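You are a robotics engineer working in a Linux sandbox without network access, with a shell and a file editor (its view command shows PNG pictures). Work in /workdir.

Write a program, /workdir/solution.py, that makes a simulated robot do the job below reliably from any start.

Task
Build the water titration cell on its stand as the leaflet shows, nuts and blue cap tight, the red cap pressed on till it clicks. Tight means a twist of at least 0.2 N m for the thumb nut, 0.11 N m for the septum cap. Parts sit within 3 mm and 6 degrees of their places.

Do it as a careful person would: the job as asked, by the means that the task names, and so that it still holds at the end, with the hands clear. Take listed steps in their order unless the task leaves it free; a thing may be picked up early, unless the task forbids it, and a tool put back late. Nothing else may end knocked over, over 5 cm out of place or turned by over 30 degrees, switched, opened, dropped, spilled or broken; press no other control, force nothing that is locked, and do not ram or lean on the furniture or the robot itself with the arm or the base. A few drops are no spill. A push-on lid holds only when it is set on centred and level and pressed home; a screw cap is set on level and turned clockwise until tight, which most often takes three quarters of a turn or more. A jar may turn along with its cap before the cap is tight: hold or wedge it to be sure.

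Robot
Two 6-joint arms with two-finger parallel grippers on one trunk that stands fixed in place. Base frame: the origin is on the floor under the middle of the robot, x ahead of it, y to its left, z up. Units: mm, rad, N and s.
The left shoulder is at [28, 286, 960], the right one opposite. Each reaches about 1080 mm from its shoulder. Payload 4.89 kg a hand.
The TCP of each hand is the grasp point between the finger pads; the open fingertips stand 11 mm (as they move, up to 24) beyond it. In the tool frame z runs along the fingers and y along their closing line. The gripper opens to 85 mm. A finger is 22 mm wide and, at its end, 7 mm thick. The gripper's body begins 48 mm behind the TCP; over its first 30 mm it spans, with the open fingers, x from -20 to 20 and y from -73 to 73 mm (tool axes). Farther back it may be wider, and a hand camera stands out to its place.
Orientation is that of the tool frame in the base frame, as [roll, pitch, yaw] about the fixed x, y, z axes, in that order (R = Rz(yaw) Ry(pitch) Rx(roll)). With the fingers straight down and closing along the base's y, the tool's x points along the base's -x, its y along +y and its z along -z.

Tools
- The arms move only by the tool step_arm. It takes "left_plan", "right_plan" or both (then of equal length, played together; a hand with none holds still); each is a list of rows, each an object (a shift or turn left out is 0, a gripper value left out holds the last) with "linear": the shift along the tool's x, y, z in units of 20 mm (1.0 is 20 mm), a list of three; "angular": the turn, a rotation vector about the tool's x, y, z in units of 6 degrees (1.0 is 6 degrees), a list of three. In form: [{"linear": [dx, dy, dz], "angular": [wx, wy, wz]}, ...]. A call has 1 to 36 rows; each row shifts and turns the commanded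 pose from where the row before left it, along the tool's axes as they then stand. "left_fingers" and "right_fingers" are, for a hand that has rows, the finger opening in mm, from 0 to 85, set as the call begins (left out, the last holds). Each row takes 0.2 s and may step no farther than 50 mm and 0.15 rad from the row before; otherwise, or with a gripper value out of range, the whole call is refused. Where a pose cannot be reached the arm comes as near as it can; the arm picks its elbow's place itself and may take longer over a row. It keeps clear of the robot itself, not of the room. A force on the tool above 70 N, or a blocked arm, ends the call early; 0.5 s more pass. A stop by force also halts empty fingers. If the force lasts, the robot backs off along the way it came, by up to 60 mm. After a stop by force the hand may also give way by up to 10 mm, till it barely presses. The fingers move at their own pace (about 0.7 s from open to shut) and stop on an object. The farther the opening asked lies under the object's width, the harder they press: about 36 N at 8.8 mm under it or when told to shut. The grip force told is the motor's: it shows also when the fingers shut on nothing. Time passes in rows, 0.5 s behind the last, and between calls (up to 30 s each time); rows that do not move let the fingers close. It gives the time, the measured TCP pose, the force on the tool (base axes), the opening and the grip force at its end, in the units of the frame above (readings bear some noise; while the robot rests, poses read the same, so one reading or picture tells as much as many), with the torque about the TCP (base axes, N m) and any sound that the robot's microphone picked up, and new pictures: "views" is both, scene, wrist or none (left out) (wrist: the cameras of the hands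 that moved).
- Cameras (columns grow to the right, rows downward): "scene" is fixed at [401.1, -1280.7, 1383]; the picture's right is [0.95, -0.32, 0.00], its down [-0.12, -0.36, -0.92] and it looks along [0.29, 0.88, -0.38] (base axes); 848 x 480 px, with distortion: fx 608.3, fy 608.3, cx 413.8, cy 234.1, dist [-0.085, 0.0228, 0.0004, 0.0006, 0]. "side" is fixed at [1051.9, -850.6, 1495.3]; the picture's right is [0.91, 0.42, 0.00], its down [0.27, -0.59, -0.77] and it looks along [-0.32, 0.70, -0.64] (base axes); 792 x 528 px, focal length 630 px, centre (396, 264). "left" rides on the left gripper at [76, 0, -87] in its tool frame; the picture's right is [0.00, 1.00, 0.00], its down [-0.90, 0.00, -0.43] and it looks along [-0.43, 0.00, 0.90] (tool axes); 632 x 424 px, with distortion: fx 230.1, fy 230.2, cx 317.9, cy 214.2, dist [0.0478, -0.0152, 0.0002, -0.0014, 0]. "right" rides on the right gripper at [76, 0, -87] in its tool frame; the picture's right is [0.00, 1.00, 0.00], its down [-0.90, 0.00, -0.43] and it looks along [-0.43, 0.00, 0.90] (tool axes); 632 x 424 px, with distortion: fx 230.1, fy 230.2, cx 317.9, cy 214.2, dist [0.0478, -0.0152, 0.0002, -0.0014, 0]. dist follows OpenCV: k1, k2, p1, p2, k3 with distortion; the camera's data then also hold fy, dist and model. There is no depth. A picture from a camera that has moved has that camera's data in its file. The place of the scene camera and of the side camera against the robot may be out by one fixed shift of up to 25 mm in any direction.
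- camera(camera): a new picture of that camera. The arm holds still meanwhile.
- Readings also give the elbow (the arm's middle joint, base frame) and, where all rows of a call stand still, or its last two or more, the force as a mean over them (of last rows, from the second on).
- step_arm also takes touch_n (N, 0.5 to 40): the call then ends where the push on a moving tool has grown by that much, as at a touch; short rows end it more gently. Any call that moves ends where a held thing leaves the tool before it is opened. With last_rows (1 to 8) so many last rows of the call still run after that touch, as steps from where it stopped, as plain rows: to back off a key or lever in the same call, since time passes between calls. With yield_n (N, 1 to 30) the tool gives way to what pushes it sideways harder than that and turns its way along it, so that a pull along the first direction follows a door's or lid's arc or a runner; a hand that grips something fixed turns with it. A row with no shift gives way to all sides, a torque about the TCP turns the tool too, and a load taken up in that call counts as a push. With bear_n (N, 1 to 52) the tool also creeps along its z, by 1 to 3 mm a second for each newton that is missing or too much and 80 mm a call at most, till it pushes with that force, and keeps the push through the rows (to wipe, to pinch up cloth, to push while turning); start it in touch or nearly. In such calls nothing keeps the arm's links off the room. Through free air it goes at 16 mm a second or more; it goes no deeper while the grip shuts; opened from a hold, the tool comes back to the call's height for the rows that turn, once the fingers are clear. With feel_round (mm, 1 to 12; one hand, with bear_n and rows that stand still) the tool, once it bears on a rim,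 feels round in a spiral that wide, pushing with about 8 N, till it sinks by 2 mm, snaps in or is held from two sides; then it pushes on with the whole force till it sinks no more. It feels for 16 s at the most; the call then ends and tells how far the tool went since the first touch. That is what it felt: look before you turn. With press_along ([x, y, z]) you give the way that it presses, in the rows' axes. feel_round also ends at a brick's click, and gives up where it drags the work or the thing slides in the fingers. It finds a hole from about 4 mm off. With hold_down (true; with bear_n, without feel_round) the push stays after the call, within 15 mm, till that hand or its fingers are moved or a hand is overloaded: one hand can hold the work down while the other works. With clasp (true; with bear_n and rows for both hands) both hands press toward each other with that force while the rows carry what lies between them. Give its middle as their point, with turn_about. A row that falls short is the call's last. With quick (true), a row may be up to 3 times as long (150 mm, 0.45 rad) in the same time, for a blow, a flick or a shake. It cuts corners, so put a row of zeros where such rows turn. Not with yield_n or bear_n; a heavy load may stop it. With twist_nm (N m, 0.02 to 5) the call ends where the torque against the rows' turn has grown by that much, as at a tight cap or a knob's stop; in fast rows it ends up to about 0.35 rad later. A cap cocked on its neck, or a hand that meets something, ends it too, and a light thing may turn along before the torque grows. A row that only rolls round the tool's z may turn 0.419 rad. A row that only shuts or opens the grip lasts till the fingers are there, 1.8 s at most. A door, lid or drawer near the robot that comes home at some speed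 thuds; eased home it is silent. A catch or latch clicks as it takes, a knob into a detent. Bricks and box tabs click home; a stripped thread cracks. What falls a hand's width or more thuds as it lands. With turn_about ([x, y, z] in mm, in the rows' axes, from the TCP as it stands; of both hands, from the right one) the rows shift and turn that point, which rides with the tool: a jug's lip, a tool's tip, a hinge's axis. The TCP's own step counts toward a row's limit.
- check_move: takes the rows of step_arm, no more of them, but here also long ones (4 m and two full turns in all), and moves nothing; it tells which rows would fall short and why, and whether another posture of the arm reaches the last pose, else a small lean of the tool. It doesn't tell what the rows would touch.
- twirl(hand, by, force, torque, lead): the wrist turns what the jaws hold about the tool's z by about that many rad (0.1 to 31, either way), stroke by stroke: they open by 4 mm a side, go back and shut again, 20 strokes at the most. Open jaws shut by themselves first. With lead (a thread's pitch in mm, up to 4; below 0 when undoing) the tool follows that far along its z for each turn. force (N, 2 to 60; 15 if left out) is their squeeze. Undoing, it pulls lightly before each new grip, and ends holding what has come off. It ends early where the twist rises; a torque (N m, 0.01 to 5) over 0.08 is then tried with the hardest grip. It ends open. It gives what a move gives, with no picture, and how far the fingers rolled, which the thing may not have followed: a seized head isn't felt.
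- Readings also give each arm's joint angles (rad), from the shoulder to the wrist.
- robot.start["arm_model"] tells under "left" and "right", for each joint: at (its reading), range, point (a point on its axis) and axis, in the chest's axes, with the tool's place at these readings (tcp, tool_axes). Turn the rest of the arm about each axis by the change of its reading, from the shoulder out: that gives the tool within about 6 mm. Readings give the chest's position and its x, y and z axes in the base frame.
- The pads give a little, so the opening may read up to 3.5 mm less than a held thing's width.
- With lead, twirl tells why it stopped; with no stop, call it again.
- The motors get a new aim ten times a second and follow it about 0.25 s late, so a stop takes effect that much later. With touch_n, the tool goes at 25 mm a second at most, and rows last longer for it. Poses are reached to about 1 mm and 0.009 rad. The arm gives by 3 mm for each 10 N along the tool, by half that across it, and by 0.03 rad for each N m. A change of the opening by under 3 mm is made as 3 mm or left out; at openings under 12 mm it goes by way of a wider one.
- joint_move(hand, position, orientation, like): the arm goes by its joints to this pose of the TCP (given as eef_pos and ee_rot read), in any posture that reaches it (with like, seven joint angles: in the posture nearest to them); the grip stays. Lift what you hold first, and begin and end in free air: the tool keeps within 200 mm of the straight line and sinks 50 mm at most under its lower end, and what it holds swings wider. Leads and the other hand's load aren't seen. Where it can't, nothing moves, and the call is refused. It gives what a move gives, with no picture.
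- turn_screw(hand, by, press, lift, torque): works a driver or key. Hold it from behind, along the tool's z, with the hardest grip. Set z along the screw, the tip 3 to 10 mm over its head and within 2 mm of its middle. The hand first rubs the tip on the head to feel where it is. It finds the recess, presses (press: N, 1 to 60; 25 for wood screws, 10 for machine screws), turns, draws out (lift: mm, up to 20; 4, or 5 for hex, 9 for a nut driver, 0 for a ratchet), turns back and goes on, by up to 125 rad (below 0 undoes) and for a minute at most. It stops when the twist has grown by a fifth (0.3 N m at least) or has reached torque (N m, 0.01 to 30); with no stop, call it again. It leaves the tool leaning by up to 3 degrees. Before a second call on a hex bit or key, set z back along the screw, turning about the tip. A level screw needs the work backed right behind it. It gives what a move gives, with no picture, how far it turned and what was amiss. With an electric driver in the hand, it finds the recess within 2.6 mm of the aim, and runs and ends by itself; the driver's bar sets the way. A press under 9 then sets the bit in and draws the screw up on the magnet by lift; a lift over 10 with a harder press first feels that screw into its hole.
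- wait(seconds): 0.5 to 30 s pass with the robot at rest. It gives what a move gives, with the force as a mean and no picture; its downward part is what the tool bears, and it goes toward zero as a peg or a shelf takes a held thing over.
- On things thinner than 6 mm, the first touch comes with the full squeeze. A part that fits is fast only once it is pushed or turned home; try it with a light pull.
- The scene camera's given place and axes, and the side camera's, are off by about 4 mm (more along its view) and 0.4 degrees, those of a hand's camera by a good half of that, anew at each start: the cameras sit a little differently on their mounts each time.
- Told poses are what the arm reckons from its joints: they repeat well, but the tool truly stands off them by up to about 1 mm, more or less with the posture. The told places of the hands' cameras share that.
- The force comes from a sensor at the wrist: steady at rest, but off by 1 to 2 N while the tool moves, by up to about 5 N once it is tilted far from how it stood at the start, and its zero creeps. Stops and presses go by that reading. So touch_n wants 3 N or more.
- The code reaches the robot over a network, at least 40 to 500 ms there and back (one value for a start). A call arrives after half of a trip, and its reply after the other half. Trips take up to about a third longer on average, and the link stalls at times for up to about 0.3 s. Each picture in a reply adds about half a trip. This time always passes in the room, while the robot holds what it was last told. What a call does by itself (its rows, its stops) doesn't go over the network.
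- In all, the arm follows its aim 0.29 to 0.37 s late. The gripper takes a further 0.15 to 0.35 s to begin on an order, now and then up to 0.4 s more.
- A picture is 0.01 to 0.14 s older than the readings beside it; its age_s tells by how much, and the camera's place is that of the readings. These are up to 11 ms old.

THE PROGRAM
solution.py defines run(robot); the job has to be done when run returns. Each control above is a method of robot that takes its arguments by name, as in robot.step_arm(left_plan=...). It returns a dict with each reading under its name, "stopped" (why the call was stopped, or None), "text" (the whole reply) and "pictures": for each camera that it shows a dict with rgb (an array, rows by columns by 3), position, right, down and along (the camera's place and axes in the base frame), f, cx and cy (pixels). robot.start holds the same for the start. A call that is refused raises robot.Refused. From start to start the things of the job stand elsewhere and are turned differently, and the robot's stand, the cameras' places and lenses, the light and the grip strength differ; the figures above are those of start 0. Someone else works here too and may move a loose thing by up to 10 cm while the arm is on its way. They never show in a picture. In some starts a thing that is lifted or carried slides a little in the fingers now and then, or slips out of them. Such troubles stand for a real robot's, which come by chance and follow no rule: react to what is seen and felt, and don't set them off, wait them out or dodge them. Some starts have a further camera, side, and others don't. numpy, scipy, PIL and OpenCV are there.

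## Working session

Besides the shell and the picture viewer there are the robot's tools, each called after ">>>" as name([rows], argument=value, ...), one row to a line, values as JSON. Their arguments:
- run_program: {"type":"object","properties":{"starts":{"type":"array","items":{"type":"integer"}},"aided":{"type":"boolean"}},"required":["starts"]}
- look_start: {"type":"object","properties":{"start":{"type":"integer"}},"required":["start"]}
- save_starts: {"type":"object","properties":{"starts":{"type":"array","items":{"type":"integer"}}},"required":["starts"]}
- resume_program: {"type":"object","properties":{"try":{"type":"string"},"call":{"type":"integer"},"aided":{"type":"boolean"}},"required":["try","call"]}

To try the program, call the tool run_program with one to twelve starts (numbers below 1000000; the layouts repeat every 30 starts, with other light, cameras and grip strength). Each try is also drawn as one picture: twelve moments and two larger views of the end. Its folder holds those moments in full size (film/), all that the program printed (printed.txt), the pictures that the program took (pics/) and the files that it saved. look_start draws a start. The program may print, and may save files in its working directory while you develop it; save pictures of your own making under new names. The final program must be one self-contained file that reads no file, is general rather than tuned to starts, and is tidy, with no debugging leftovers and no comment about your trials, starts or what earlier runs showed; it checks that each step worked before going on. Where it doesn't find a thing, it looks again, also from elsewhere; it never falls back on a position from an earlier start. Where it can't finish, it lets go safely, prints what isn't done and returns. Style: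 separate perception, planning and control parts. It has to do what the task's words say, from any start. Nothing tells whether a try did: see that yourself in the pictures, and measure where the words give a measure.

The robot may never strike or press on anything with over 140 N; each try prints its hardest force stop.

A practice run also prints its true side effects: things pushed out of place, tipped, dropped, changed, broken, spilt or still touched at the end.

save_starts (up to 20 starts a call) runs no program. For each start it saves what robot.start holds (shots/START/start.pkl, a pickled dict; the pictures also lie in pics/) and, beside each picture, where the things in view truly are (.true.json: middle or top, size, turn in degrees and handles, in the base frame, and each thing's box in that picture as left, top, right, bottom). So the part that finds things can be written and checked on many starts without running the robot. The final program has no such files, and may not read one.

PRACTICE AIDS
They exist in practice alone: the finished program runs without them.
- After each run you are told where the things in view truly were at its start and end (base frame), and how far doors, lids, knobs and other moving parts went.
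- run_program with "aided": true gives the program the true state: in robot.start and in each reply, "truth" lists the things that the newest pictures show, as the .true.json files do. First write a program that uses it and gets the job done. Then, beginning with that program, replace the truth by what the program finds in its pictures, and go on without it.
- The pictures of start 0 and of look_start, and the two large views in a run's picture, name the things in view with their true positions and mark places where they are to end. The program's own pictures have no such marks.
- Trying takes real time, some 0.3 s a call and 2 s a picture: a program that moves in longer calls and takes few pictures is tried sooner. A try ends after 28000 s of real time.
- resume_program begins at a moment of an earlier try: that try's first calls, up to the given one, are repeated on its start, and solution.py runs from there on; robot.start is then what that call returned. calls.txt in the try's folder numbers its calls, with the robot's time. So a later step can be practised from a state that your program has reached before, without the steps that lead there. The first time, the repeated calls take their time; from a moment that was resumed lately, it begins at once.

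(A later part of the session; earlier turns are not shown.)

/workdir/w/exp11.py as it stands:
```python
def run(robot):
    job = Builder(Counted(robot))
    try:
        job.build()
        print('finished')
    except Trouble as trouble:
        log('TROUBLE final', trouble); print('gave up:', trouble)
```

```bash
cd /workdir/w && wc -l src/*.py dev.py exp11.py && cat src/00_head.py src/15_things.py
```

```text
    88 src/00_head.py
   126 src/10_shape.py
   129 src/15_things.py
   367 src/20_view.py
   309 src/25_find.py
   214 src/30_kin.py
   244 src/35_grasp.py
   135 src/40_arm.py
   139 src/50_job.py
   294 src/55_build.py
    59 dev.py
     7 exp11.py
  2111 total
"""Builds the water titration cell on its stand, in the order of the leaflet.

The file has five parts: the shapes of the things, perception, planning, control, and the job itself.
Units are mm, rad, N and s; poses are 4 x 4 matrices in the base frame unless said otherwise.
"""
import collections
import copy
import functools
import itertools
import re

import cv2
import numpy as np
from scipy.ndimage import maximum_filter
from scipy.spatial import ConvexHull
from scipy.spatial.distance import cdist
from scipy.spatial.transform import Rotation

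HANDS = ('left', 'right')
BENCH = 740.0
UP = np.array([0.0, 0.0, 1.0])
DEG = np.pi / 180


def turn(axis, angle):
    return Rotation.from_rotvec(np.asarray(axis, float) * angle).as_matrix()


def rot_x(a):
    c, s = np.cos(a), np.sin(a)
    return np.array([[1, 0, 0], [0, c, -s], [0, s, c]])


def rot_y(a):
    c, s = np.cos(a), np.sin(a)
    return np.array([[c, 0, s], [0, 1, 0], [-s, 0, c]])


def rot_z(a):
    c, s = np.cos(a), np.sin(a)
    return np.array([[c, -s, 0], [s, c, 0], [0, 0, 1]])


def pose(place=(0, 0, 0), axes=None):
    T = np.eye(4)
    T[:3, 3] = place
    if axes is not None:
        T[:3, :3] = axes
    return T


def inverse(T):
    return pose(-T[:3, :3].T @ T[:3, 3], T[:3, :3].T)


def apply(T, points):
    return np.asarray(points, float) @ T[:3, :3].T + T[:3, 3]


def shifted(T, by):
    return pose(T[:3, 3] + by, T[:3, :3])


def turned(T, axes, about):
    """T after the rotation `axes` about the point `about`."""
    return pose(about + axes @ (T[:3, 3] - about), axes @ T[:3, :3])


def unit(v):
    return v / np.maximum(np.linalg.norm(v, axis=-1, keepdims=True), 1e-9)


def heading(T):
    return np.arctan2(T[1, 0], T[0, 0])


def angle_between(a, b):
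    return float(np.arccos(np.clip(unit(a) @ unit(b), -1, 1)))


def apart(A, B):
    """Level distance between two poses."""
    return float(np.linalg.norm(A[:2, 3] - B[:2, 3]))


def circle(n):
    a = np.arange(n) * 2 * np.pi / n
    return np.stack([np.cos(a), np.sin(a), 0 * a], 1)


def rounded_outline(*discs):
    points = np.vstack([circle(48)[:, :2] * radius + (x, y) for x, y, radius in discs])
    return points[ConvexHull(points).vertices]


# The stand's frame has x from the left post to the right one and y to the back; the cover's is the same.
POSTS = [(-72.0, 30.0), (72.0, 30.0)]
PORTS = {'generator': (-20.5, 20.5), 'bush': (20.5, 20.5), 'septum': (-20.5, -20.5), 'stopper': (20.5, -20.5)}
COLLARS = [('generator', 15, 11), ('bush', 11.8, 8), ('septum', 9.2, 5.5), ('stopper', 10.2, 6.4)]
HOLES = [(-66, 24, 11.2), (-46, -24, 8.3), (-21, 24, 6.8), (0, -24, 6.8), (23, 24, 4.6), (46, -24, 5.6), (69, 24, 3.4)]

SHAPES = {
    'stand': Shape(Slab.box(-95, 95, -70, 70, 0, 25), Slab.box(-112.5, 112.5, -57, 57, 0, 3, edges=''),
                   *[Tube(5.5, 3, 8, at=(x, y), edges='') for x in (-104, 104) for y in (-46.5, 46.5)],
                   Tube(36, 25, 38, 30),
                   *[Tube(7, 25, 110, at=at, edges='ts') for at in POSTS],
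                   *[Tube(4, 110, 134, at=at, edges='s') for at in POSTS],
                   *[Tube(3, 134, 135, at=at, edges='t') for at in POSTS], spacing=4),
    'stud': Shape(Tube(4, 0, 24, edges='s'), Tube(3, 24, 25, edges='t')),
    'leaflet': Shape(Slab.box(-210, 210, 0, 297, -2, 0), spacing=8),
    'holder': Shape(Slab.box(-92, 92, -48, 48, 0, 30),
                    *[Tube(r, 29.9, 30, at=(x, y), edges='t', clear=True) for x, y, r in HOLES], spacing=4),
    'cell': Shape(Tube(27.5, 0, 28, 24.5, clear=True, edges='i'), Tube(24.5, 0, 4.5, clear=True, edges='t'),
                  Tube(34, 28, 33, 28, clear=True, edges=''), Tube(41, 33, 42, 34, clear=True, edges=''),
                  Tube(46.5, 42, 81, 43.5, clear=True, edges='ib'), Tube(54, 73, 77, 46.5, clear=True, edges='tj'), spacing=4),
    'seal ring': Shape(Tube(55, 0, 8, 48, colour='orange')),
    'stirrer': Shape(Tube(4.5, 1.5, 23.5, colour='white', edges='s'), Tube(3, 0, 25, edges='tb')),
    'cover': Shape(Slab(rounded_outline((0, 0, 56), *[(x, y, 14.5) for x, y in POSTS]), 0, 10, colour='white'),
                   *[Tube(outer, 10, 24, bore + 0.8, at=PORTS[port], edges='t') for port, outer, bore in COLLARS],
                   *[Tube(bore, 23.1, 23.2, at=PORTS[port], edges='t', clear=True) for port, _, bore in COLLARS],
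                   *[Tube(4.6, 9.9, 10, at=at, edges='t', clear=True) for at in POSTS], spacing=4),
    'nut': Shape(Tube(9, 0, 3, 4.2, edges='bjs'), Tube(12.5, 3, 15, 4.2, colour='metal', edges='tbis')),
    'septum': Shape(Tube(5, 0, 6), Tube(8.5, 6, 14, colour='pink')),
    'blue cap': Shape(Tube(14, 0, 19.5, 9, colour='blue', edges='tbjs'), Tube(9.2, 17, 19.5, 4, edges='i')),
    'stopper': Shape(Tube(6.1, 0, 12, 3, colour='purple', edges='bjs'), Tube(9.5, 12, 22, 3, colour='purple', edges='tbis')),
    'bush': Shape(Tube(7.6, 0, 14, 4.5, colour='black', edges='bjs'), Tube(11, 14, 24, 4.5, colour='black', edges='tbis')),
    'drain': Shape(Tube(2.5, 0, 70), Tube(6, 70, 88, colour='yellow')),
    'indicator': Shape(Tube(4, 0, 70), Tube(7, 70, 96, colour='green'), Tube(3.5, 96, 101)),
    'generator': Shape(Tube(10.5, 0, 62, clear=True), Tube(14, 62, 86, 7.5, colour='blue')),
    'drying tube': Shape(Tube(7, 0, 16), Tube(11, 16, 62), Tube(11, 22, 55.5, 10.9, colour='tan', edges='tb', clear=True),
                         Tube(8.5, 62, 70)),
    'red cap': Shape(Tube(11.5, 0, 8, 8.7, colour='red', edges='bjs'), Tube(11.5, 8, 13, colour='red', edges='ts')),
}


# Where a part is gripped: its width there, the stretch along its axis, how far to either side of the axis
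# the fingertips have to stay above that stretch once the part is in place, the gripped spot seen from above,
# and how far the middle of the fingertips may be from that spot.
Grip = collections.namedtuple('Grip', 'width low high ledge at aside', defaults=(11, (0, 0), 16))
GRIPS = {
    'cell': Grip(11.5, 62, 81, 11, (0, 48.3)), 'seal ring': Grip(7.5, 3, 8, 11, (0, 51.3)), 'stirrer': Grip(9, 0, 25),
    'cover': Grip(30, 11.5, 24, 20, PORTS['generator'], 2), 'nut': Grip(25.5, 2.5, 15, 20), 'septum': Grip(17, 7.2, 14, 4),
    'blue cap': Grip(28, 10, 19.5, 20), 'stopper': Grip(19, 13.3, 22, 4), 'bush': Grip(22, 15.3, 24, 5),
    'drain': Grip(12, 72, 88, 8), 'indicator': Grip(14, 73, 96, 8), 'generator': Grip(28, 66, 86, 8),
    'drying tube': Grip(22, 38, 62, 0), 'red cap': Grip(23, 2, 13, 0),
}
SPARE_GRIPS = {'drying tube': Grip(22, 16, 34), 'generator': Grip(21, 25, 48), 'indicator': Grip(8, 35, 57)}
CANNOT_STAND = ('stirrer', 'drain', 'indicator')
HARDEST_PUSH = 58

# The leaflet's steps: the part, what it goes on, its place in the stand's frame, how far it slides in on the way there
# and how far short of it the hand may be stopped; the push that then sends it home; the twist that makes it tight,
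# with its thread's pitch; and how far above its place it has to be let go.
Step = collections.namedtuple('Step', 'kind host place entry short push twist pitch drop', defaults=(0,) * 4)
STEPS = [
    Step('cell', 'stand', pose((0, 0, 25)), 13, 4),
    Step('seal ring', 'cell', pose((0, 0, 102)), 4, 3, drop=2),
    Step('stirrer', 'cell', pose((-12.5, 0, 34), rot_y(np.pi / 2)), 0, 8, drop=32),
    Step('cover', 'stand', pose((0, 0, 110)), 25, 3),
    *[Step('nut', 'stud', pose((*post, 120)), 15, 10.5, twist=0.33, pitch=1.25) for post in POSTS],
    Step('septum', 'cover', pose((*PORTS['septum'], 128)), 6, 3.5, push=20),
    Step('blue cap', 'septum', pose((*PORTS['septum'], 126.3)), 16, 10.5, twist=0.22, pitch=2.7),
    Step('stopper', 'cover', pose((*PORTS['stopper'], 122)), 12, 9.5, push=50),
    Step('bush', 'cover', pose((*PORTS['bush'], 120)), 14, 11.5, push=50),
    Step('drain', 'stopper', pose((*PORTS['stopper'], 74)), 70, 15, push=25),
    Step('indicator', 'bush', pose((*PORTS['bush'], 76)), 68, 15, push=25),
    Step('generator', 'cover', pose((*PORTS['generator'], 74.3)), 60, 15, push=25),
    Step('drying tube', 'generator', pose((*PORTS['generator'], 142)), 18, 14, push=25),
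    Step('red cap', 'drying tube', pose((*PORTS['generator'], 204)), 8, 5.5, push=50),
]


def finger_tip(opening):
    """How far the fingertips stand beyond the TCP."""
    return float(np.interp(opening, [0, 12, 25, 40, 60, 72, 85], [24.2, 24.6, 24.0, 22.7, 19.2, 15.8, 10.9]))


def pad_shape(opening, thickness=7.2):
    """Both finger pads, in the tool frame after a quarter turn about its x."""
    tip = finger_tip(opening)
    outline = rounded_outline((6, tip - 5, 5), (-6, tip - 5, 5), (10.5, tip - 37, 0.5), (-10.5, tip - 37, 0.5))
    return Shape(*[Slab(outline, low, low + thickness, edges='tb') for low in (opening / 2, -opening / 2 - thickness)])


def lowest_tip(axes, opening=0):
    """The point between the fingertips that touches a level face, in the tool frame."""
    lean = np.clip(-axes[2, 0], -0.9, 0.9)
    return np.array([6 * np.clip(lean / 0.05, -1, 1) + 5 * lean, 0, finger_tip(opening) - 5 + 5 * np.sqrt(1 - lean ** 2)])


@functools.lru_cache(64)
def hand_boxes(opening):
    """The hand as boxes in the tool frame: their poses and half sizes. The two pads come first."""
    y, z = opening / 2, finger_tip(opening)
    crank = np.interp(opening, [10, 40, 85], [60, 63, 66]), np.interp(opening, [10, 40, 85], [-65, -72, -87])
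    links = [((y + 3.75, z - 33.75), (y + 3.75, z - 3.75), 3.75, 11), ((y + 10.5, z - 42), (y + 10.5, z - 9.5), 3.5, 8),
             ((y + 8, z - 45), (y + 26, z - 51), 6, 13.5), ((y + 7.7, z - 44.5), (13, -78), 6.5, 20),
             ((y + 26, z - 51), crank, 6, 13.5)]
    boxes = []
    for a, b, thick, wide in links:
        for side in (1, -1):
            a3, b3 = np.array([0, side * a[0], a[1]]), np.array([0, side * b[0], b[1]])
            along = b3 - a3
            boxes.append((pose((a3 + b3) / 2, rot_x(np.arctan2(-along[1], along[2]))),
                          (wide, thick, np.linalg.norm(along) / 2 + thick)))
    for x, z, half in ((0, -56, (20, 28, 8)), (0, -83, (20, 56, 20)), (0, -150, (38, 38, 50)), (-44, -102, (12, 18, 20)),
                       (85, -101, (18, 22, 17)), (53, -118, (17, 10, 13))):
        boxes.append((pose((x, 0, z)), half))
    return np.array([T for T, _ in boxes]), np.array([half for _, half in boxes], float)


CUBE = np.array(list(itertools.product((-1, 1), repeat=3)))


@functools.lru_cache(64)
def hand_corners(opening):
    return np.array([apply(T, CUBE * half) for T, half in zip(*hand_boxes(opening))])
```

```bash
cd /workdir/w && cat src/55_build.py
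```

```text
class Handler(Bench):
    """Picks parts up and sets them down."""

    def hand_costs(self):
        return {hand: 0.7 * (hand != self.busy) for hand in HANDS}

    def inspect(self, arm, part, expected):
        """Checks from close by that a part is where it was thought to be, and notes just where."""
        view, others = arm.look(), self.scene.others(part)
        seen, otherwise = find_closely(part, expected, view, others)
        log('   seen', part.kind, (seen[:3, 3] - expected[:3, 3]) @ arm.pose[:3, :3], round(likeness(part.shape, seen, [view], others), 2))
        part.sure = likeness(part.shape, seen, [view], others) > 0.27 and (otherwise or apart(seen, expected) < 5)
        if not part.sure:
            raise Trouble(f'the {part.kind} is not where it was')
        if otherwise:
            part.pose = seen
            raise Trouble(f'the {part.kind} is turned another way than it seemed')
        part.pose = min(spins(part.kind, seen), key=lambda T: angle_between(T[:3, 1], seen[:3, 1]))

    def grip(self, part, transfer):
        """Looks at a part from just above, comes down on it and shuts the jaws. Returns the arm."""
        arm, grasp = self.use(transfer.hand), transfer.source @ transfer.hold
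        rise = max(45, part.cloud[:, 2].max() - BENCH + 22 - lowest(grasp, transfer.opening))
        self.travel(arm, within_reach(arm.hand, shifted(grasp, UP * rise)), transfer.opening)
        self.inspect(arm, part, transfer.source)
        grasp, part.sure = part.pose @ transfer.hold, False
        arm.settle(shifted(grasp, UP * (arm.pose[2, 3] - grasp[2, 3])), 0.8)
        if arm.lower(grasp[2, 3] + 4):
            raise Trouble(f'the fingers met something above the {part.kind}')
        arm.settle(shifted(grasp, UP * 4), 0.8)
        to_bench = lowest(grasp, transfer.width) < 3 and is_lying(part.pose) and part.shape.radius < 8
        if arm.lower(grasp[2, 3] - 6 * to_bench, 1.5, 3):
            if arm.pose[2, 3] > grasp[2, 3] + 2.5:
                raise Trouble(f'the fingers met something beside the {part.kind}')
            arm.line(shifted(arm.aim, UP * 0.6), 1)
        arm.jaws(0)
        part.in_hand, part.taken = inverse(arm.pose) @ part.pose, transfer._replace(source=part.pose)
        part.in_hand[1, 3] = inverse(transfer.hold)[1, 3]
        self.check_grip(arm, part)
        return arm

    def pick(self, part, transfer):
        rise = 45 if self.scene.supports(part) else 15
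        arm = self.grip(part, transfer)
        arm.rise(rise)
        self.check_grip(arm, part)
        return arm

    @staticmethod
    def holds(arm, part):
        return abs(arm.opening - part.taken.width) < 3.5

    def check_grip(self, arm, part):
        part.pose = arm.pose @ part.in_hand
        if not self.holds(arm, part):
            raise Trouble(f'the {part.kind} is not in the jaws')

    @staticmethod
    def let_go(arm, part, rise=45):
        opening = part.taken.width + 6
        part.pose, part.in_hand, part.taken, part.perched = arm.pose @ part.in_hand, None, None, False
        arm.jaws(opening)
        arm.rise(rise)

    def set_down(self, arm, part, target, rise=25):
        goal = target @ inverse(part.in_hand)
        self.travel(arm, shifted(goal, UP * rise), part=part)
        self.check_grip(arm, part)
        arm.lower(goal[2, 3] - LAYING_AIR - 6, 2.5, 3)
        self.let_go(arm, part)
        part.pose, part.sure = target, not is_lying(target)

    def drag(self, part, hand, start, way):
        """Drags or rolls a part aside under the shut fingertips."""
        arm = self.use(hand)
        self.travel(arm, within_reach(hand, shifted(start, UP * 45)), 40)
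        self.inspect(arm, part, part.pose)
        arm.jaws(0)
        arm.settle(shifted(start, UP * 8), 0.8)
        zero, part.sure = arm.force, False
        arm.lower(start[2, 3] - 3, 1.5, 3)
        arm.push(3, zero, start[2, 3] - 3)
        arm.line(shifted(arm.aim, way), 3)
        arm.rise(45)

    def stage(self, part, step):
        """Moves a part so that it comes nearer to being held as its step needs. Returns whether there was a way."""
        transfer = plan_staging(self.scene, part, step, self.hand_costs())
        if transfer:
            log('STAGE', part.kind, transfer.hand, round(transfer.cost, 1), transfer.target[:3, 3], transfer.source[2, 2].round(1), transfer.target[2, 2].round(1), [round(angle_between(-(T @ transfer.hold)[:3, 2], UP) / DEG) for T in transfer[3:5]], transfer.width)
            self.set_down(self.pick(part, transfer), part, transfer.target)
            return True
        dragging = plan_dragging(self.scene, part)
        if dragging:
            log('STAGE drag', part.kind, dragging[0], dragging[2])
            self.drag(part, *dragging)
        return bool(dragging)

    def recover(self):
        """Puts back what the working hand still holds, and lifts the hand clear."""
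        arm = self.arms[self.busy]
        arm.play([], still=4)
        for part in [part for part in self.scene.parts if part.taken]:
            if self.holds(arm, part):
                part.pose = arm.pose @ part.in_hand
                self.set_down(arm, part, part.taken.source, 45)
                return
            part.pose = shifted(part.taken.source, (arm.pose - part.taken.source)[:3, 3] * (0.8, 0.8, 0))
            part.in_hand, part.taken, part.sure = None, None, False
        arm.jaws(arm.opening + 4)
        arm.rise(45)

    def persist(self, action, *arguments):
        """Does something, and begins it anew after each trouble."""
        for left in range(TRIES, -1, -1):
            try:
                return action(*arguments)
            except Trouble as trouble:
                log('TROUBLE', trouble)
                self.persist_in_recovering()
                if not left:
                    raise

    def persist_in_recovering(self):
        """If a part cannot be put back, it is lowered onto whatever is under it."""
        try:
            self.recover()
        except Trouble as trouble:
            log('TROUBLE in recovering', trouble)
            arm = self.arms[self.busy]
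            for part in [part for part in self.scene.parts if part.taken]:
                if self.holds(arm, part):
                    arm.lower(BENCH)
                self.let_go(arm, part)
                part.sure = False


class Builder(Handler):
    """Fits the parts one by one."""

    def prepare(self, step):
        """Moves a step's part early if the growing cell would be in the way of taking it."""
        later = self.scene.before(step)
        part = self.scene.parts[later.parts.index(later.part_for(step))]
        if part.sure and not plan_fitting(later, step, self.hand_costs()) and self.stage(part, step) and not part.sure:
            self.find(part)

    def plan(self, part, step):
        """A way to take a part to its place, after turning or moving it on the bench if need be."""
        for _ in range(4):
            if not part.sure:
                self.find(part)
            transfer = plan_fitting(self.scene, step, self.hand_costs())
            if transfer:
                log('PLAN', step.kind, transfer.hand, round(transfer.cost, 1), 'tilt', [round(angle_between(-(T @ transfer.hold)[:3, 2], UP) / DEG) for T in transfer[3:5]], 'hold', transfer.hold[:3, 3], transfer.opening)
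                return transfer
            if not self.stage(part, step):
                break
        part.sure = False
        raise Trouble(f'there is no way to grip the {part.kind}')

    def aim(self, arm, part, step):
        """Measures the held part and its place in one picture. Returns the place."""
        view = arm.look()
        if part.kind != 'stirrer':
            part.pose = find_in_hand(part.shape, arm.pose @ part.in_hand, view)
            part.in_hand = inverse(arm.pose) @ part.pose
        return nearest_spin(part.kind, find_place(self.scene, step, view), part.pose)

    def enter(self, arm, part, step):
        """Lowers the held part into its seat, feeling round if it catches. Returns its place."""
        self.travel(arm, shifted(part.taken.target @ inverse(part.in_hand), UP * hover_height(step)), part=part)
        for attempt in range(3):
            self.check_grip(arm, part)
            place = self.aim(arm, part, step)
            goal = shifted(place, UP * step.drop) @ inverse(part.in_hand)
            home = goal[2, 3]
            zero = arm.force  # dev
            arm.settle(shifted(goal, UP * (arm.pose[2, 3] - home)), 1.0)
            if not arm.lower(home + step.entry + 4):
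                arm.settle(shifted(goal, UP * (step.entry + 4)))
                arm.lower(home - 4 * (part.kind != 'stirrer'), 2.5)
            log('   LEFT', step.kind, round(arm.pose[2, 3] - home, 1), 'of', step.entry)
            if arm.pose[2, 3] - home > (2.5 if step.push else step.short) and not step.drop:
                arm.feel_round(3 + attempt, 14 if step.push else 8)
                log('   LEFT after feeling', round(arm.pose[2, 3] - home, 1))
            self.check_grip(arm, part)
            log('   AIM', step.kind, arm.hand, 'yaw', round(heading(arm.pose) / DEG), 'vision', (place - self.scene.place_of(step))[:2, 3], 'final', (part.pose - self.scene.place_of(step))[:2, 3], 'force', arm.force - zero)
            if arm.pose[2, 3] - home < step.short:
                return place
            arm.rise(home + hover_height(step) - arm.pose[2, 3])
        raise Trouble(f'the {part.kind} does not go in')

    def screw(self, arm, part, step, place):
        """Turns the held part clockwise, a quarter turn at a time, till it is tight. Ends with the jaws open.

        Once the part resists, the strokes go in small steps. Its twist is the torque that goes when the jaws open.
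        """
        start, axis = arm.pose, apply(arm.pose, part.in_hand[:3, 3])
        home, gently = (place @ inverse(part.in_hand))[2, 3], False

        def way(count):
            return [turned(start, rot_z(-a), axis) for a in np.linspace(0, np.pi / 2, count)]

        for _ in range(int(4 * step.short / step.pitch) + 8):
            slack, stopped = arm.torque_about(axis), None
            if gently:
                arm.jaws(0)
                for T in way(31)[1:]:
                    arm.play([T], still=1)
                    if arm.torque_about(axis) - slack > step.twist:
                        break
            else:
                rows = [shifted(T, -UP * 1.5 * (start[2, 3] > home + 2)) for T in way(12)]
                stopped = arm.play(rows[:1] * 4 + rows, fingers=0, twist_nm=0.5 * step.twist)
            self.check_grip(arm, part)
            force, twist = arm.force, arm.torque_about(axis)
            arm.jaws(part.taken.width + 7)
            force, twist = force - arm.force, twist - arm.torque_about(axis)
            log('  stroke', _, gently, 'left', round(arm.pose[2, 3] - home, 1), 'twist', round(twist, 2), force, bool(stopped))
            if gently and twist > 0.85 * step.twist:
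                return
            gently = twist > 0.3 * step.twist or bool(stopped)
            shift = np.r_[0.5 * arm.give(force)[:2], max(-step.pitch / 4, home - start[2, 3])]
            start, axis = shifted(start, shift), axis + shift
            done = (heading(start) - heading(arm.aim) + 0.5) % (2 * np.pi) - 0.5
            arm.play(way(12)[:max(1, int(done / (np.pi / 22)))][::-1], still=2)
            arm.aim = arm.pose
        raise Trouble(f'the {part.kind} does not get tight')

    def press(self, arm, part, place, force):
        """Feels for the part's top with the fingertips, and presses on it till it is home or harder does not help."""
        opening, axes = 6 * (part.kind == 'generator'), arm.aim[:3, :3]
        goal = pose(apply(place, UP * part.shape.height) - axes @ lowest_tip(axes), axes)
        arm.jaws(opening)
        arm.settle(shifted(goal, UP * (arm.pose[2, 3] - goal[2, 3])), 1.0)
        zero = arm.force
        arm.lower(goal[2, 3] - 5, 2.5)
        log('   TOP', part.kind, round(arm.pose[2, 3] - goal[2, 3], 1))
        if force:
            arm.push(force, zero, goal[2, 3] - 4)
            log('   TOP pressed', round(arm.pose[2, 3] - goal[2, 3], 1), arm.force - zero, arm.clicked)
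            if arm.pose[2, 3] - goal[2, 3] > 1.2 or part.kind == 'red cap' and not arm.clicked:
                arm.push(HARDEST_PUSH, zero, goal[2, 3] - 4)
                log('   TOP harder', round(arm.pose[2, 3] - goal[2, 3], 1), arm.force - zero, arm.clicked)
        height = arm.pose[2, 3] - goal[2, 3]
        arm.ease(zero)
        arm.rise(30)
        part.pose = shifted(place, UP * height)
        if abs(height) > 3.5 or part.kind == 'red cap' and not arm.clicked:
            raise Trouble(f'the {part.kind} is not home')

    def check_by_sight(self, arm, part, place):
        arm.jaws(50)
        part.pose, match = find_at(self.scene, part, place, arm.look())
        off = part.middle - apply(place, part.shape.middle)
        log('   SIGHT', part.kind, off, round(match, 2), round(angle_between(part.pose[:3, 2], place[:3, 2]) / DEG))
        if match < 0.07 or part.kind != 'stirrer' and (np.linalg.norm(off) > 4.5 or off[2] > 1.5):
            raise Trouble(f'the {part.kind} is not in its place')

    def fit(self, step):
        part = self.scene.part_for(step)
        transfer = self.plan(part, step)
        if step.twist and apart(transfer.source, transfer.target) < 3 and self.scene.supports(part):
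            arm = self.grip(part, transfer)
            place = shifted(part.pose, UP * (transfer.target - part.pose)[2, 3])
        else:
            arm = self.pick(part, transfer)
            arm.clicked = False
            place = self.enter(arm, part, step)
        try:
            if step.twist:
                self.screw(arm, part, step, place)
        finally:
            self.let_go(arm, part, 70 if part.kind == 'stirrer' else 45)
            part.sure = True
        if step.push or step.twist:
            self.press(arm, part, place, step.push)
        else:
            self.check_by_sight(arm, part, place)
        part.pose, part.fitted = nearest_spin(part.kind, self.scene.place_of(step), place), True
        checkpoint(self, f'done{sum(part.fitted for part in self.scene.parts) - 1}')

    def build(self):
        if not restore(self):  # dev
            self.survey()
            checkpoint(self, 'survey')
        for step in STEPS * (not self.scene['cell'].fitted):
            self.persist(self.prepare, step)
        for step in STEPS[sum(p.fitted for p in self.scene.parts):]:
            self.persist(self.fit, step)
        self.rest(self.arms[self.busy])
```

```bash
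cd /workdir/w && cat src/25_find.py
```

```text
# Where a thing is searched by an outline rather than by its colour: the outline's level and the grid's cell.
OUTLINES = {'stand': (38, 2.5), 'holder': (30, 3), 'cover': (10, 3), 'cell': (77, 2), 'seal ring': (8, 2), 'nut': (15, 1.5)}
USUAL_TILT = {'stopper': 180, 'bush': 180, 'drying tube': 90, 'stirrer': 90}  # at most, for a part that has not fallen
IN_HOLDER = {'septum': 24, 'drain': 4, 'indicator': 4}
LYING_TILTS = {'stopper': (74, 90), 'bush': (76, 90), 'septum': (60, 90), 'generator': (87,), 'drain': (87,), 'indicator': (87,)}
LYING = (5, 5, 0.1, 0.05, 0.05, 0.25)
PERCHED = (5, 5, 4, 0.25, 0.25, 0.25)
LEANING = (5, 5, 0, 0.04, 0.04, 0)


def is_round(kind):
    return kind not in ('stand', 'leaflet', 'holder', 'cover')


def is_lying(T):
    return abs(T[2, 2]) < 0.7


def resting_doubt(thing):
    """The doubt about the pose of a thing at rest."""
    if thing.perched:
        return PERCHED
    if is_lying(thing.pose):
        return LYING
    return LEANING if thing.kind in ('drain', 'indicator') else ON_BENCH if is_round(thing.kind) else FLAT


def on_bench(shape, axes):
    """The pose in which a shape with these axes touches the bench, with its middle above the origin."""
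    return pose(-axes @ shape.middle * (1, 1, 0) + UP * (BENCH - (shape.cloud @ axes[2]).min()), axes)


def postures(kind):
    """The ways in which a part may rest: for each, its poses at the origin and the doubt about them."""
    shape = SHAPES[kind]
    if kind in IN_HOLDER:
        yield [pose(UP * (BENCH + IN_HOLDER[kind]))], ON_BENCH if kind == 'septum' else LEANING
    if kind not in CANNOT_STAND:
        yield [on_bench(shape, np.eye(3))], ON_BENCH
        yield [on_bench(shape, rot_x(np.pi))], ON_BENCH
    yaws = np.arange(0, 360, 20 if shape.height < 50 else 8) * DEG
    for tilt in LYING_TILTS.get(kind, (90,)):
        yield [on_bench(shape, rot_z(yaw) @ rot_y(tilt * DEG)) for yaw in yaws], LYING


def reversed_pose(shape, T):
    """The pose of a part that rests in the same place, the other way round."""
    if is_lying(T):
        return turned(T, rot_z(np.pi), apply(T, shape.paint.mean(0)))
    return turned(T, rot_x(np.pi), apply(T, shape.middle))


def settled(shape, poses, views, doubt, others):
    """The best fit near these poses."""
    shifts = level_shifts(10.5 if is_lying(poses[0]) and shape.height > 50 else 4.5, 1.5)
    return refine(shape, best_of(shape, poses, views, shifts, others)[1], views, doubt, reaches=(3, 2, 1.5), others=others)


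def chart_for(area, cell, others, perched):
    """A chart of an area, and where on it a thing may be: on the free bench, or else perched on a wide thing."""
    chart = Chart(*area, cell)
    wide = [(shape, T) for shape, T in others if perched and 20 < shape.radius < 200]
    possible = chart.vacant([other for other in others if not any(other is one for one in wide)])
    if perched:
        chart.drape(wide)
        possible &= chart.points[..., 2] > BENCH + 1
    return chart, possible


def guesses_by_outline(kind, views, area, others, perched):
    """Likely places of a thing in an area of the bench: for each, some poses to try and the doubt about them."""
    level, cell = OUTLINES[kind]
    chart, possible = chart_for(area, cell, others, perched)
    yaws = [0.0] if is_round(kind) or kind == 'stand' else np.arange(0, 360, 4) * DEG
    score, yaw = chart.outlines(views, *SHAPES[kind].outline(level), yaws)
    for k in chart.peaks(score * possible, 10 if kind == 'nut' else 4, 0.1):
        turns = {'stand': np.arange(-175, 0, 4) * DEG, 'holder': (yaw[k], yaw[k] + np.pi)}.get(kind, [yaw[k]])
        yield [pose(chart.points[k], rot_z(a)) for a in turns], ON_BENCH if is_round(kind) else FLAT
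        if kind == 'nut':
            yield [pose(chart.points[k] + UP * level, rot_x(np.pi))], ON_BENCH


def guesses_by_colour(kind, views, area, others, perched):
    shape = SHAPES[kind]
    chart, possible = chart_for(area, 2.5, others, perched)
    for poses, doubt in postures(kind):
        spots = [apply(T, shape.paint.mean(0)) for T in poses]
        level = spots[0][2] - BENCH
        in_holder = level > 30 and kind in IN_HOLDER and not perched
        score = chart.blobs(views, shape.colour, level, shape.radius) * (1 if in_holder else possible)
        for k in chart.peaks(score, 5 if shape.colour in HUES else 14, 0.05):
            yield [shifted(T, chart.points[k] - (spot[0], spot[1], BENCH)) for T, spot in zip(poses, spots)], doubt


def nearest_views(views, point, count=3):
    """The closest of the views that show a point."""
    showing = [view for view in views if view.shows(view.project(point + circle(6) * 12)).sum() > 3]
    return sorted(showing, key=lambda view: np.linalg.norm(view.eye - point))[:count]


def search(kind, views, area, others=(), fallen=False):
    """The poses of what looks like this thing in an area of the bench, the likeliest first, with their likeness.

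    A part that may have fallen is also looked for on top of the others.
    """
    shape, guesses, found = SHAPES[kind], [], []
    for perched in (False, True) if fallen else (False,):
        for guess in [guesses_by_outline] * (kind in OUTLINES) + [guesses_by_colour] * shape.small:
            guesses += [(poses, PERCHED if perched else doubt) for poses, doubt in guess(kind, views, area, others, perched)]
    for poses, doubt in guesses:
        near = nearest_views(views, apply(poses[0], shape.middle), 4)
        if near:
            T = settled(shape, poses, near, doubt, others)
            match = likeness(shape, T, near, others)
            if is_lying(T) and match > 0.15:
                rival = settled(shape, [reversed_pose(shape, T)], near, doubt, others)
                if clearer(shape, T, rival, near, others) > 0:
                    T, match = rival, likeness(shape, rival, near, others)
            unusual = not fallen and angle_between(T[:3, 2], UP) / DEG > USUAL_TILT.get(kind, 0) + 30
            found.append((match - 0.12 * unusual - 0.04 * (doubt is PERCHED), T))
    return sorted(found, key=lambda item: -item[0])


def find_closely(thing, expected, view, others):
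    """The pose of a thing in one close picture, and whether it rests in another way than expected."""
    shape, doubt = thing.shape, resting_doubt(thing)
    seen = refine(shape, expected, [view], doubt, others=others)
    rivals = [[reversed_pose(shape, seen)]] if shape.small and thing.kind not in CANNOT_STAND else []
    if is_lying(seen):
        centre = apply(seen, shape.paint.mean(0))
        rivals.append([turned(seen, rot_z(a * DEG), centre) for a in range(30, 331, 15) if abs(a - 180) > 20])
    for poses in rivals:
        rival = settled(shape, poses, [view], doubt, others)
        log('   rival', round(clearer(shape, seen, rival, [view], others), 2))
        if clearer(shape, seen, rival, [view], others) > (0.045 if is_lying(seen) else 0.025):
            return rival, True
    return seen, False


def find_leaflet(views, stand):
    """The leaflet leans behind the stand."""
    shape, axes = SHAPES['leaflet'], stand[:3, :3]
    poses = [stand @ pose((0, 220, 0), rot_z(yaw * DEG) @ rot_x(64 * DEG)) for yaw in range(-14, 15, 2)]
    views = nearest_views(views, apply(stand, (0, 200, 0)), 4)
    T = best_of(shape, poses, views, np.outer(np.arange(-60, 61, 2), axes[:, 1]))[1]
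    T = best_of(shape, [T], views, np.outer(np.arange(-160, 161, 2), T[:3, 0]))[1]
    return refine(shape, T, views, FLAT)


def calibrate_by_pads(view):
    """Corrects a hand camera's mount by where the finger pads appear. Returns the pads as an item to fit."""
    pads, (view, frame) = pad_shape(view.opening), view.with_fingers()
    shifts = np.array(list(itertools.product(np.arange(-9, 9.1, 0.75), repeat=3)))[::2]
    shift = best_of(pads, [frame], [view], shifts)[1][:3, 3] - frame[:3, 3]
    view.camera.mount = view.camera.mount @ pose(-shift @ view.frame[:3, :3])
    item = (pads, frame, [view], np.zeros(6))
    fit([item], (3, 2, 1.5), camera=view.camera)
    return item


def find_in_hand(shape, T, view):
    """The pose of a held, upright part that is expected at T. It may have slid or swung.

    One picture hardly tells how far off a small part is, so that is only believed on strong evidence.
    """
    view, frame = view.with_fingers()
    fingers = [(pad_shape(view.opening, 13), frame)]
    axes = np.column_stack([unit(np.cross(view.tool[:3, 1], UP)), view.tool[:3, 1], UP])
    pivot = apply(view.tool, (0, 0, finger_tip(view.opening) - 6))
    wide, lean = shape.radius > 30, 0.03 * (shape.extent > 30)
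    swings = [turned(T, turn(axes[:, 1], a * DEG), pivot) for a in range(-15, 16, 3)]
    swings += [turned(T, rot_z(a * DEG), pivot) for a in range(-16, 17, 2) if wide]
    slides = np.array([axes @ (x, 0, z) for x in range(-8, 9) for z in range(-10, 3)])
    doubt = (1, 0.5, 1 * wide, lean, lean, lean)
    tries = [refine(shape, start, [view], doubt, others=fingers, axes=axes, reaches=(4, 2.5, 1.5, 1.5))
             for start in (T, best_of(shape, swings, [view], slides, fingers)[1])]
    scores = [likeness(shape, P, [view], fingers) for P in tries]
    log('   in hand', [((apply(P, shape.middle) - apply(T, shape.middle)) @ axes).round(1) for P in tries], [(untwist(P @ inverse(T))[3:] @ axes / DEG).round(1) for P in tries], np.round(scores, 2))
    log_truth(shape, T, axes)
    return tries[int(scores[1] > scores[0] + (0.06 if wide else 0.2))]


def find_place(scene, step, view):
    """A step's place, measured first by the stand or the cover and then by what the part goes on."""
    base = scene['cover'] if scene['cover'].fitted else scene.stand
    marks = [(base.shape, base.pose, FLAT, scene.others(base))]
    if step.host == 'stud':
        marks.append((SHAPES['stud'], scene.stand.pose @ pose((*step.place[:2, 3], 110)), ON_BENCH, scene.others(scene.stand)))
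    elif step.host not in (base.kind, 'cell'):
        host = scene[step.host]
        marks.append((host.shape, host.pose, ON_BENCH, scene.others(host)))
    correction = np.eye(4)
    for (shape, T, doubt, others), reaches in zip(marks, ((5, 3, 2, 1.5), (3, 2, 1.5))):
        found = refine(shape, correction @ T, [view], doubt, others=others, reaches=reaches)
        match = edge_match(shape, found, [view], others=others)
        if match > 0.25:
            correction = found @ inverse(T)
        log('   mark', ((correction @ scene.stand.pose @ step.place)[:2, 3] - (scene.stand.pose @ step.place)[:2, 3]), round(heading(found @ inverse(T)) / DEG, 2), round(match, 2))
    return correction @ scene.place_of(step)


def find_at(scene, part, place, view):
    """The pose of a part that was let go at a place, and its likeness. The stirrer may have rolled,
    and the seal ring may ride on the cell's lip.
    """
    shape, others = part.shape, scene.others(part)
    starts, reach, doubt = [[place]], 4.5, resting_doubt(part)
    if part.kind == 'stirrer':
        starts, reach, doubt = [[turned(place, rot_z(a * DEG), apply(place, shape.middle)) for a in range(0, 180, 15)]], 18, FLAT
    elif part.kind == 'seal ring':
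        starts, doubt = [[shifted(place, UP * z)] for z in (0, 2, 4)], FREE
    shifts = level_shifts(reach, 1.5)
    tries = [best_of(shape, poses, [view], shifts[np.linalg.norm(shifts, axis=1) <= reach], others)[1] for poses in starts]
    tries = [refine(shape, T, [view], doubt, others=others, reaches=(3, 2, 1.5, 1.5)) for T in tries]
    return max(((T, likeness(shape, T, [view], others)) for T in tries), key=lambda found: found[1])


class Thing:
    def __init__(self, kind, T=None):
        self.kind, self.shape, self.pose = kind, SHAPES[kind], T
        self.sure, self.fitted, self.perched = False, False, False
        self.in_hand, self.taken = None, None  # while it is held: its pose in the tool frame, and the transfer

    @property
    def middle(self):
        return apply(self.pose, self.shape.middle)

    @property
    def cloud(self):
        return apply(self.pose, self.shape.cloud)


class Scene:
    """Where everything is thought to be. The parts are listed in the order in which they are told apart."""

    WORK_AREA = ((-570, -243), (570, 270))
    BACK_ROW = Slab.box(-650, 650, 295, 420, 0, 260).surface(20)

    def __init__(self):
        self.stand, self.leaflet, self.holder = Thing('stand'), Thing('leaflet'), Thing('holder')
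        self.parts = [Thing(kind) for kind in (
            'cover', 'cell', 'seal ring', 'generator', 'blue cap', 'red cap', 'indicator', 'drain', 'septum',
            'stopper', 'drying tube', 'nut', 'nut', 'bush', 'stirrer')]

    def __getitem__(self, kind):
        return next(thing for thing in self.things() if thing.kind == kind)

    def part_for(self, step):
        return next(part for part in self.parts if part.kind == step.kind and not part.fitted)

    def place_of(self, step):
        return self.stand.pose @ step.place

    def supports(self, part):
        """The things that hold a part above the bench."""
        if part.cloud[:, 2].min() < BENCH + 2:
            return []
        return [thing for thing in self.things(part) if cdist(thing.cloud, part.cloud).min() < 5]

    def before(self, step):
        """The scene as it will be when this step is due."""
        scene = copy.copy(self)
        scene.parts = [copy.copy(part) for part in self.parts]
        for earlier in itertools.takewhile(lambda other: other is not step, STEPS[sum(part.fitted for part in self.parts):]):
            part = scene.part_for(earlier)
            part.pose, part.fitted = self.place_of(earlier), True
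        return scene

    def things(self, *but):
        return [thing for thing in (self.stand, self.leaflet, self.holder, *self.parts)
                if thing.pose is not None and thing not in but]

    def others(self, *but):
        return [(thing.shape, thing.pose) for thing in self.things(*but)]

    def clouds(self, *but):
        return [thing.cloud for thing in self.things(*but)] + [apply(self.stand.pose, self.BACK_ROW)]

    def candidates(self, thing, views, area=None, fallen=False):
        """What looks like a thing in the views: likeness and pose, the best first."""
        found = search(thing.kind, views, area or (self.stand.pose, *self.WORK_AREA), self.others(thing), fallen)
        log('   locate', thing.kind, [(round(float(m), 2), apply(T, thing.shape.middle).round(), T[2, 2].round(1)) for m, T in found[:2]])
        return found

    def locate(self, thing, views, area=None, least=0.3):
        """Searches the views for a thing, and notes its pose if it is there."""
        found = self.candidates(thing, views, area)
        if found and found[0][0] > least:
            self.note(thing, found[0][1])
            return True
        return False

    def note(self, thing, T):
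        thing.pose, thing.sure = T, True
        thing.perched = bool(self.supports(thing)) and abs(T[2, 3] - BENCH - IN_HOLDER.get(thing.kind, 0)) > 0.01

    def review(self, views):
        """Searches anew for the loose things that these views do not show where they were."""
        for thing in self.things(self.stand, self.leaflet):
            near = nearest_views(views, thing.middle)
            if len(near) > 1 and not thing.fitted and likeness(thing.shape, thing.pose, near, self.others(thing)) < 0.1:
                thing.sure = self.locate(thing, views, around(thing.middle, 140), 0.4)


def around(point, reach):
    """A square area of the bench."""
    return pose(point), (-reach, -reach), (reach, reach)
```

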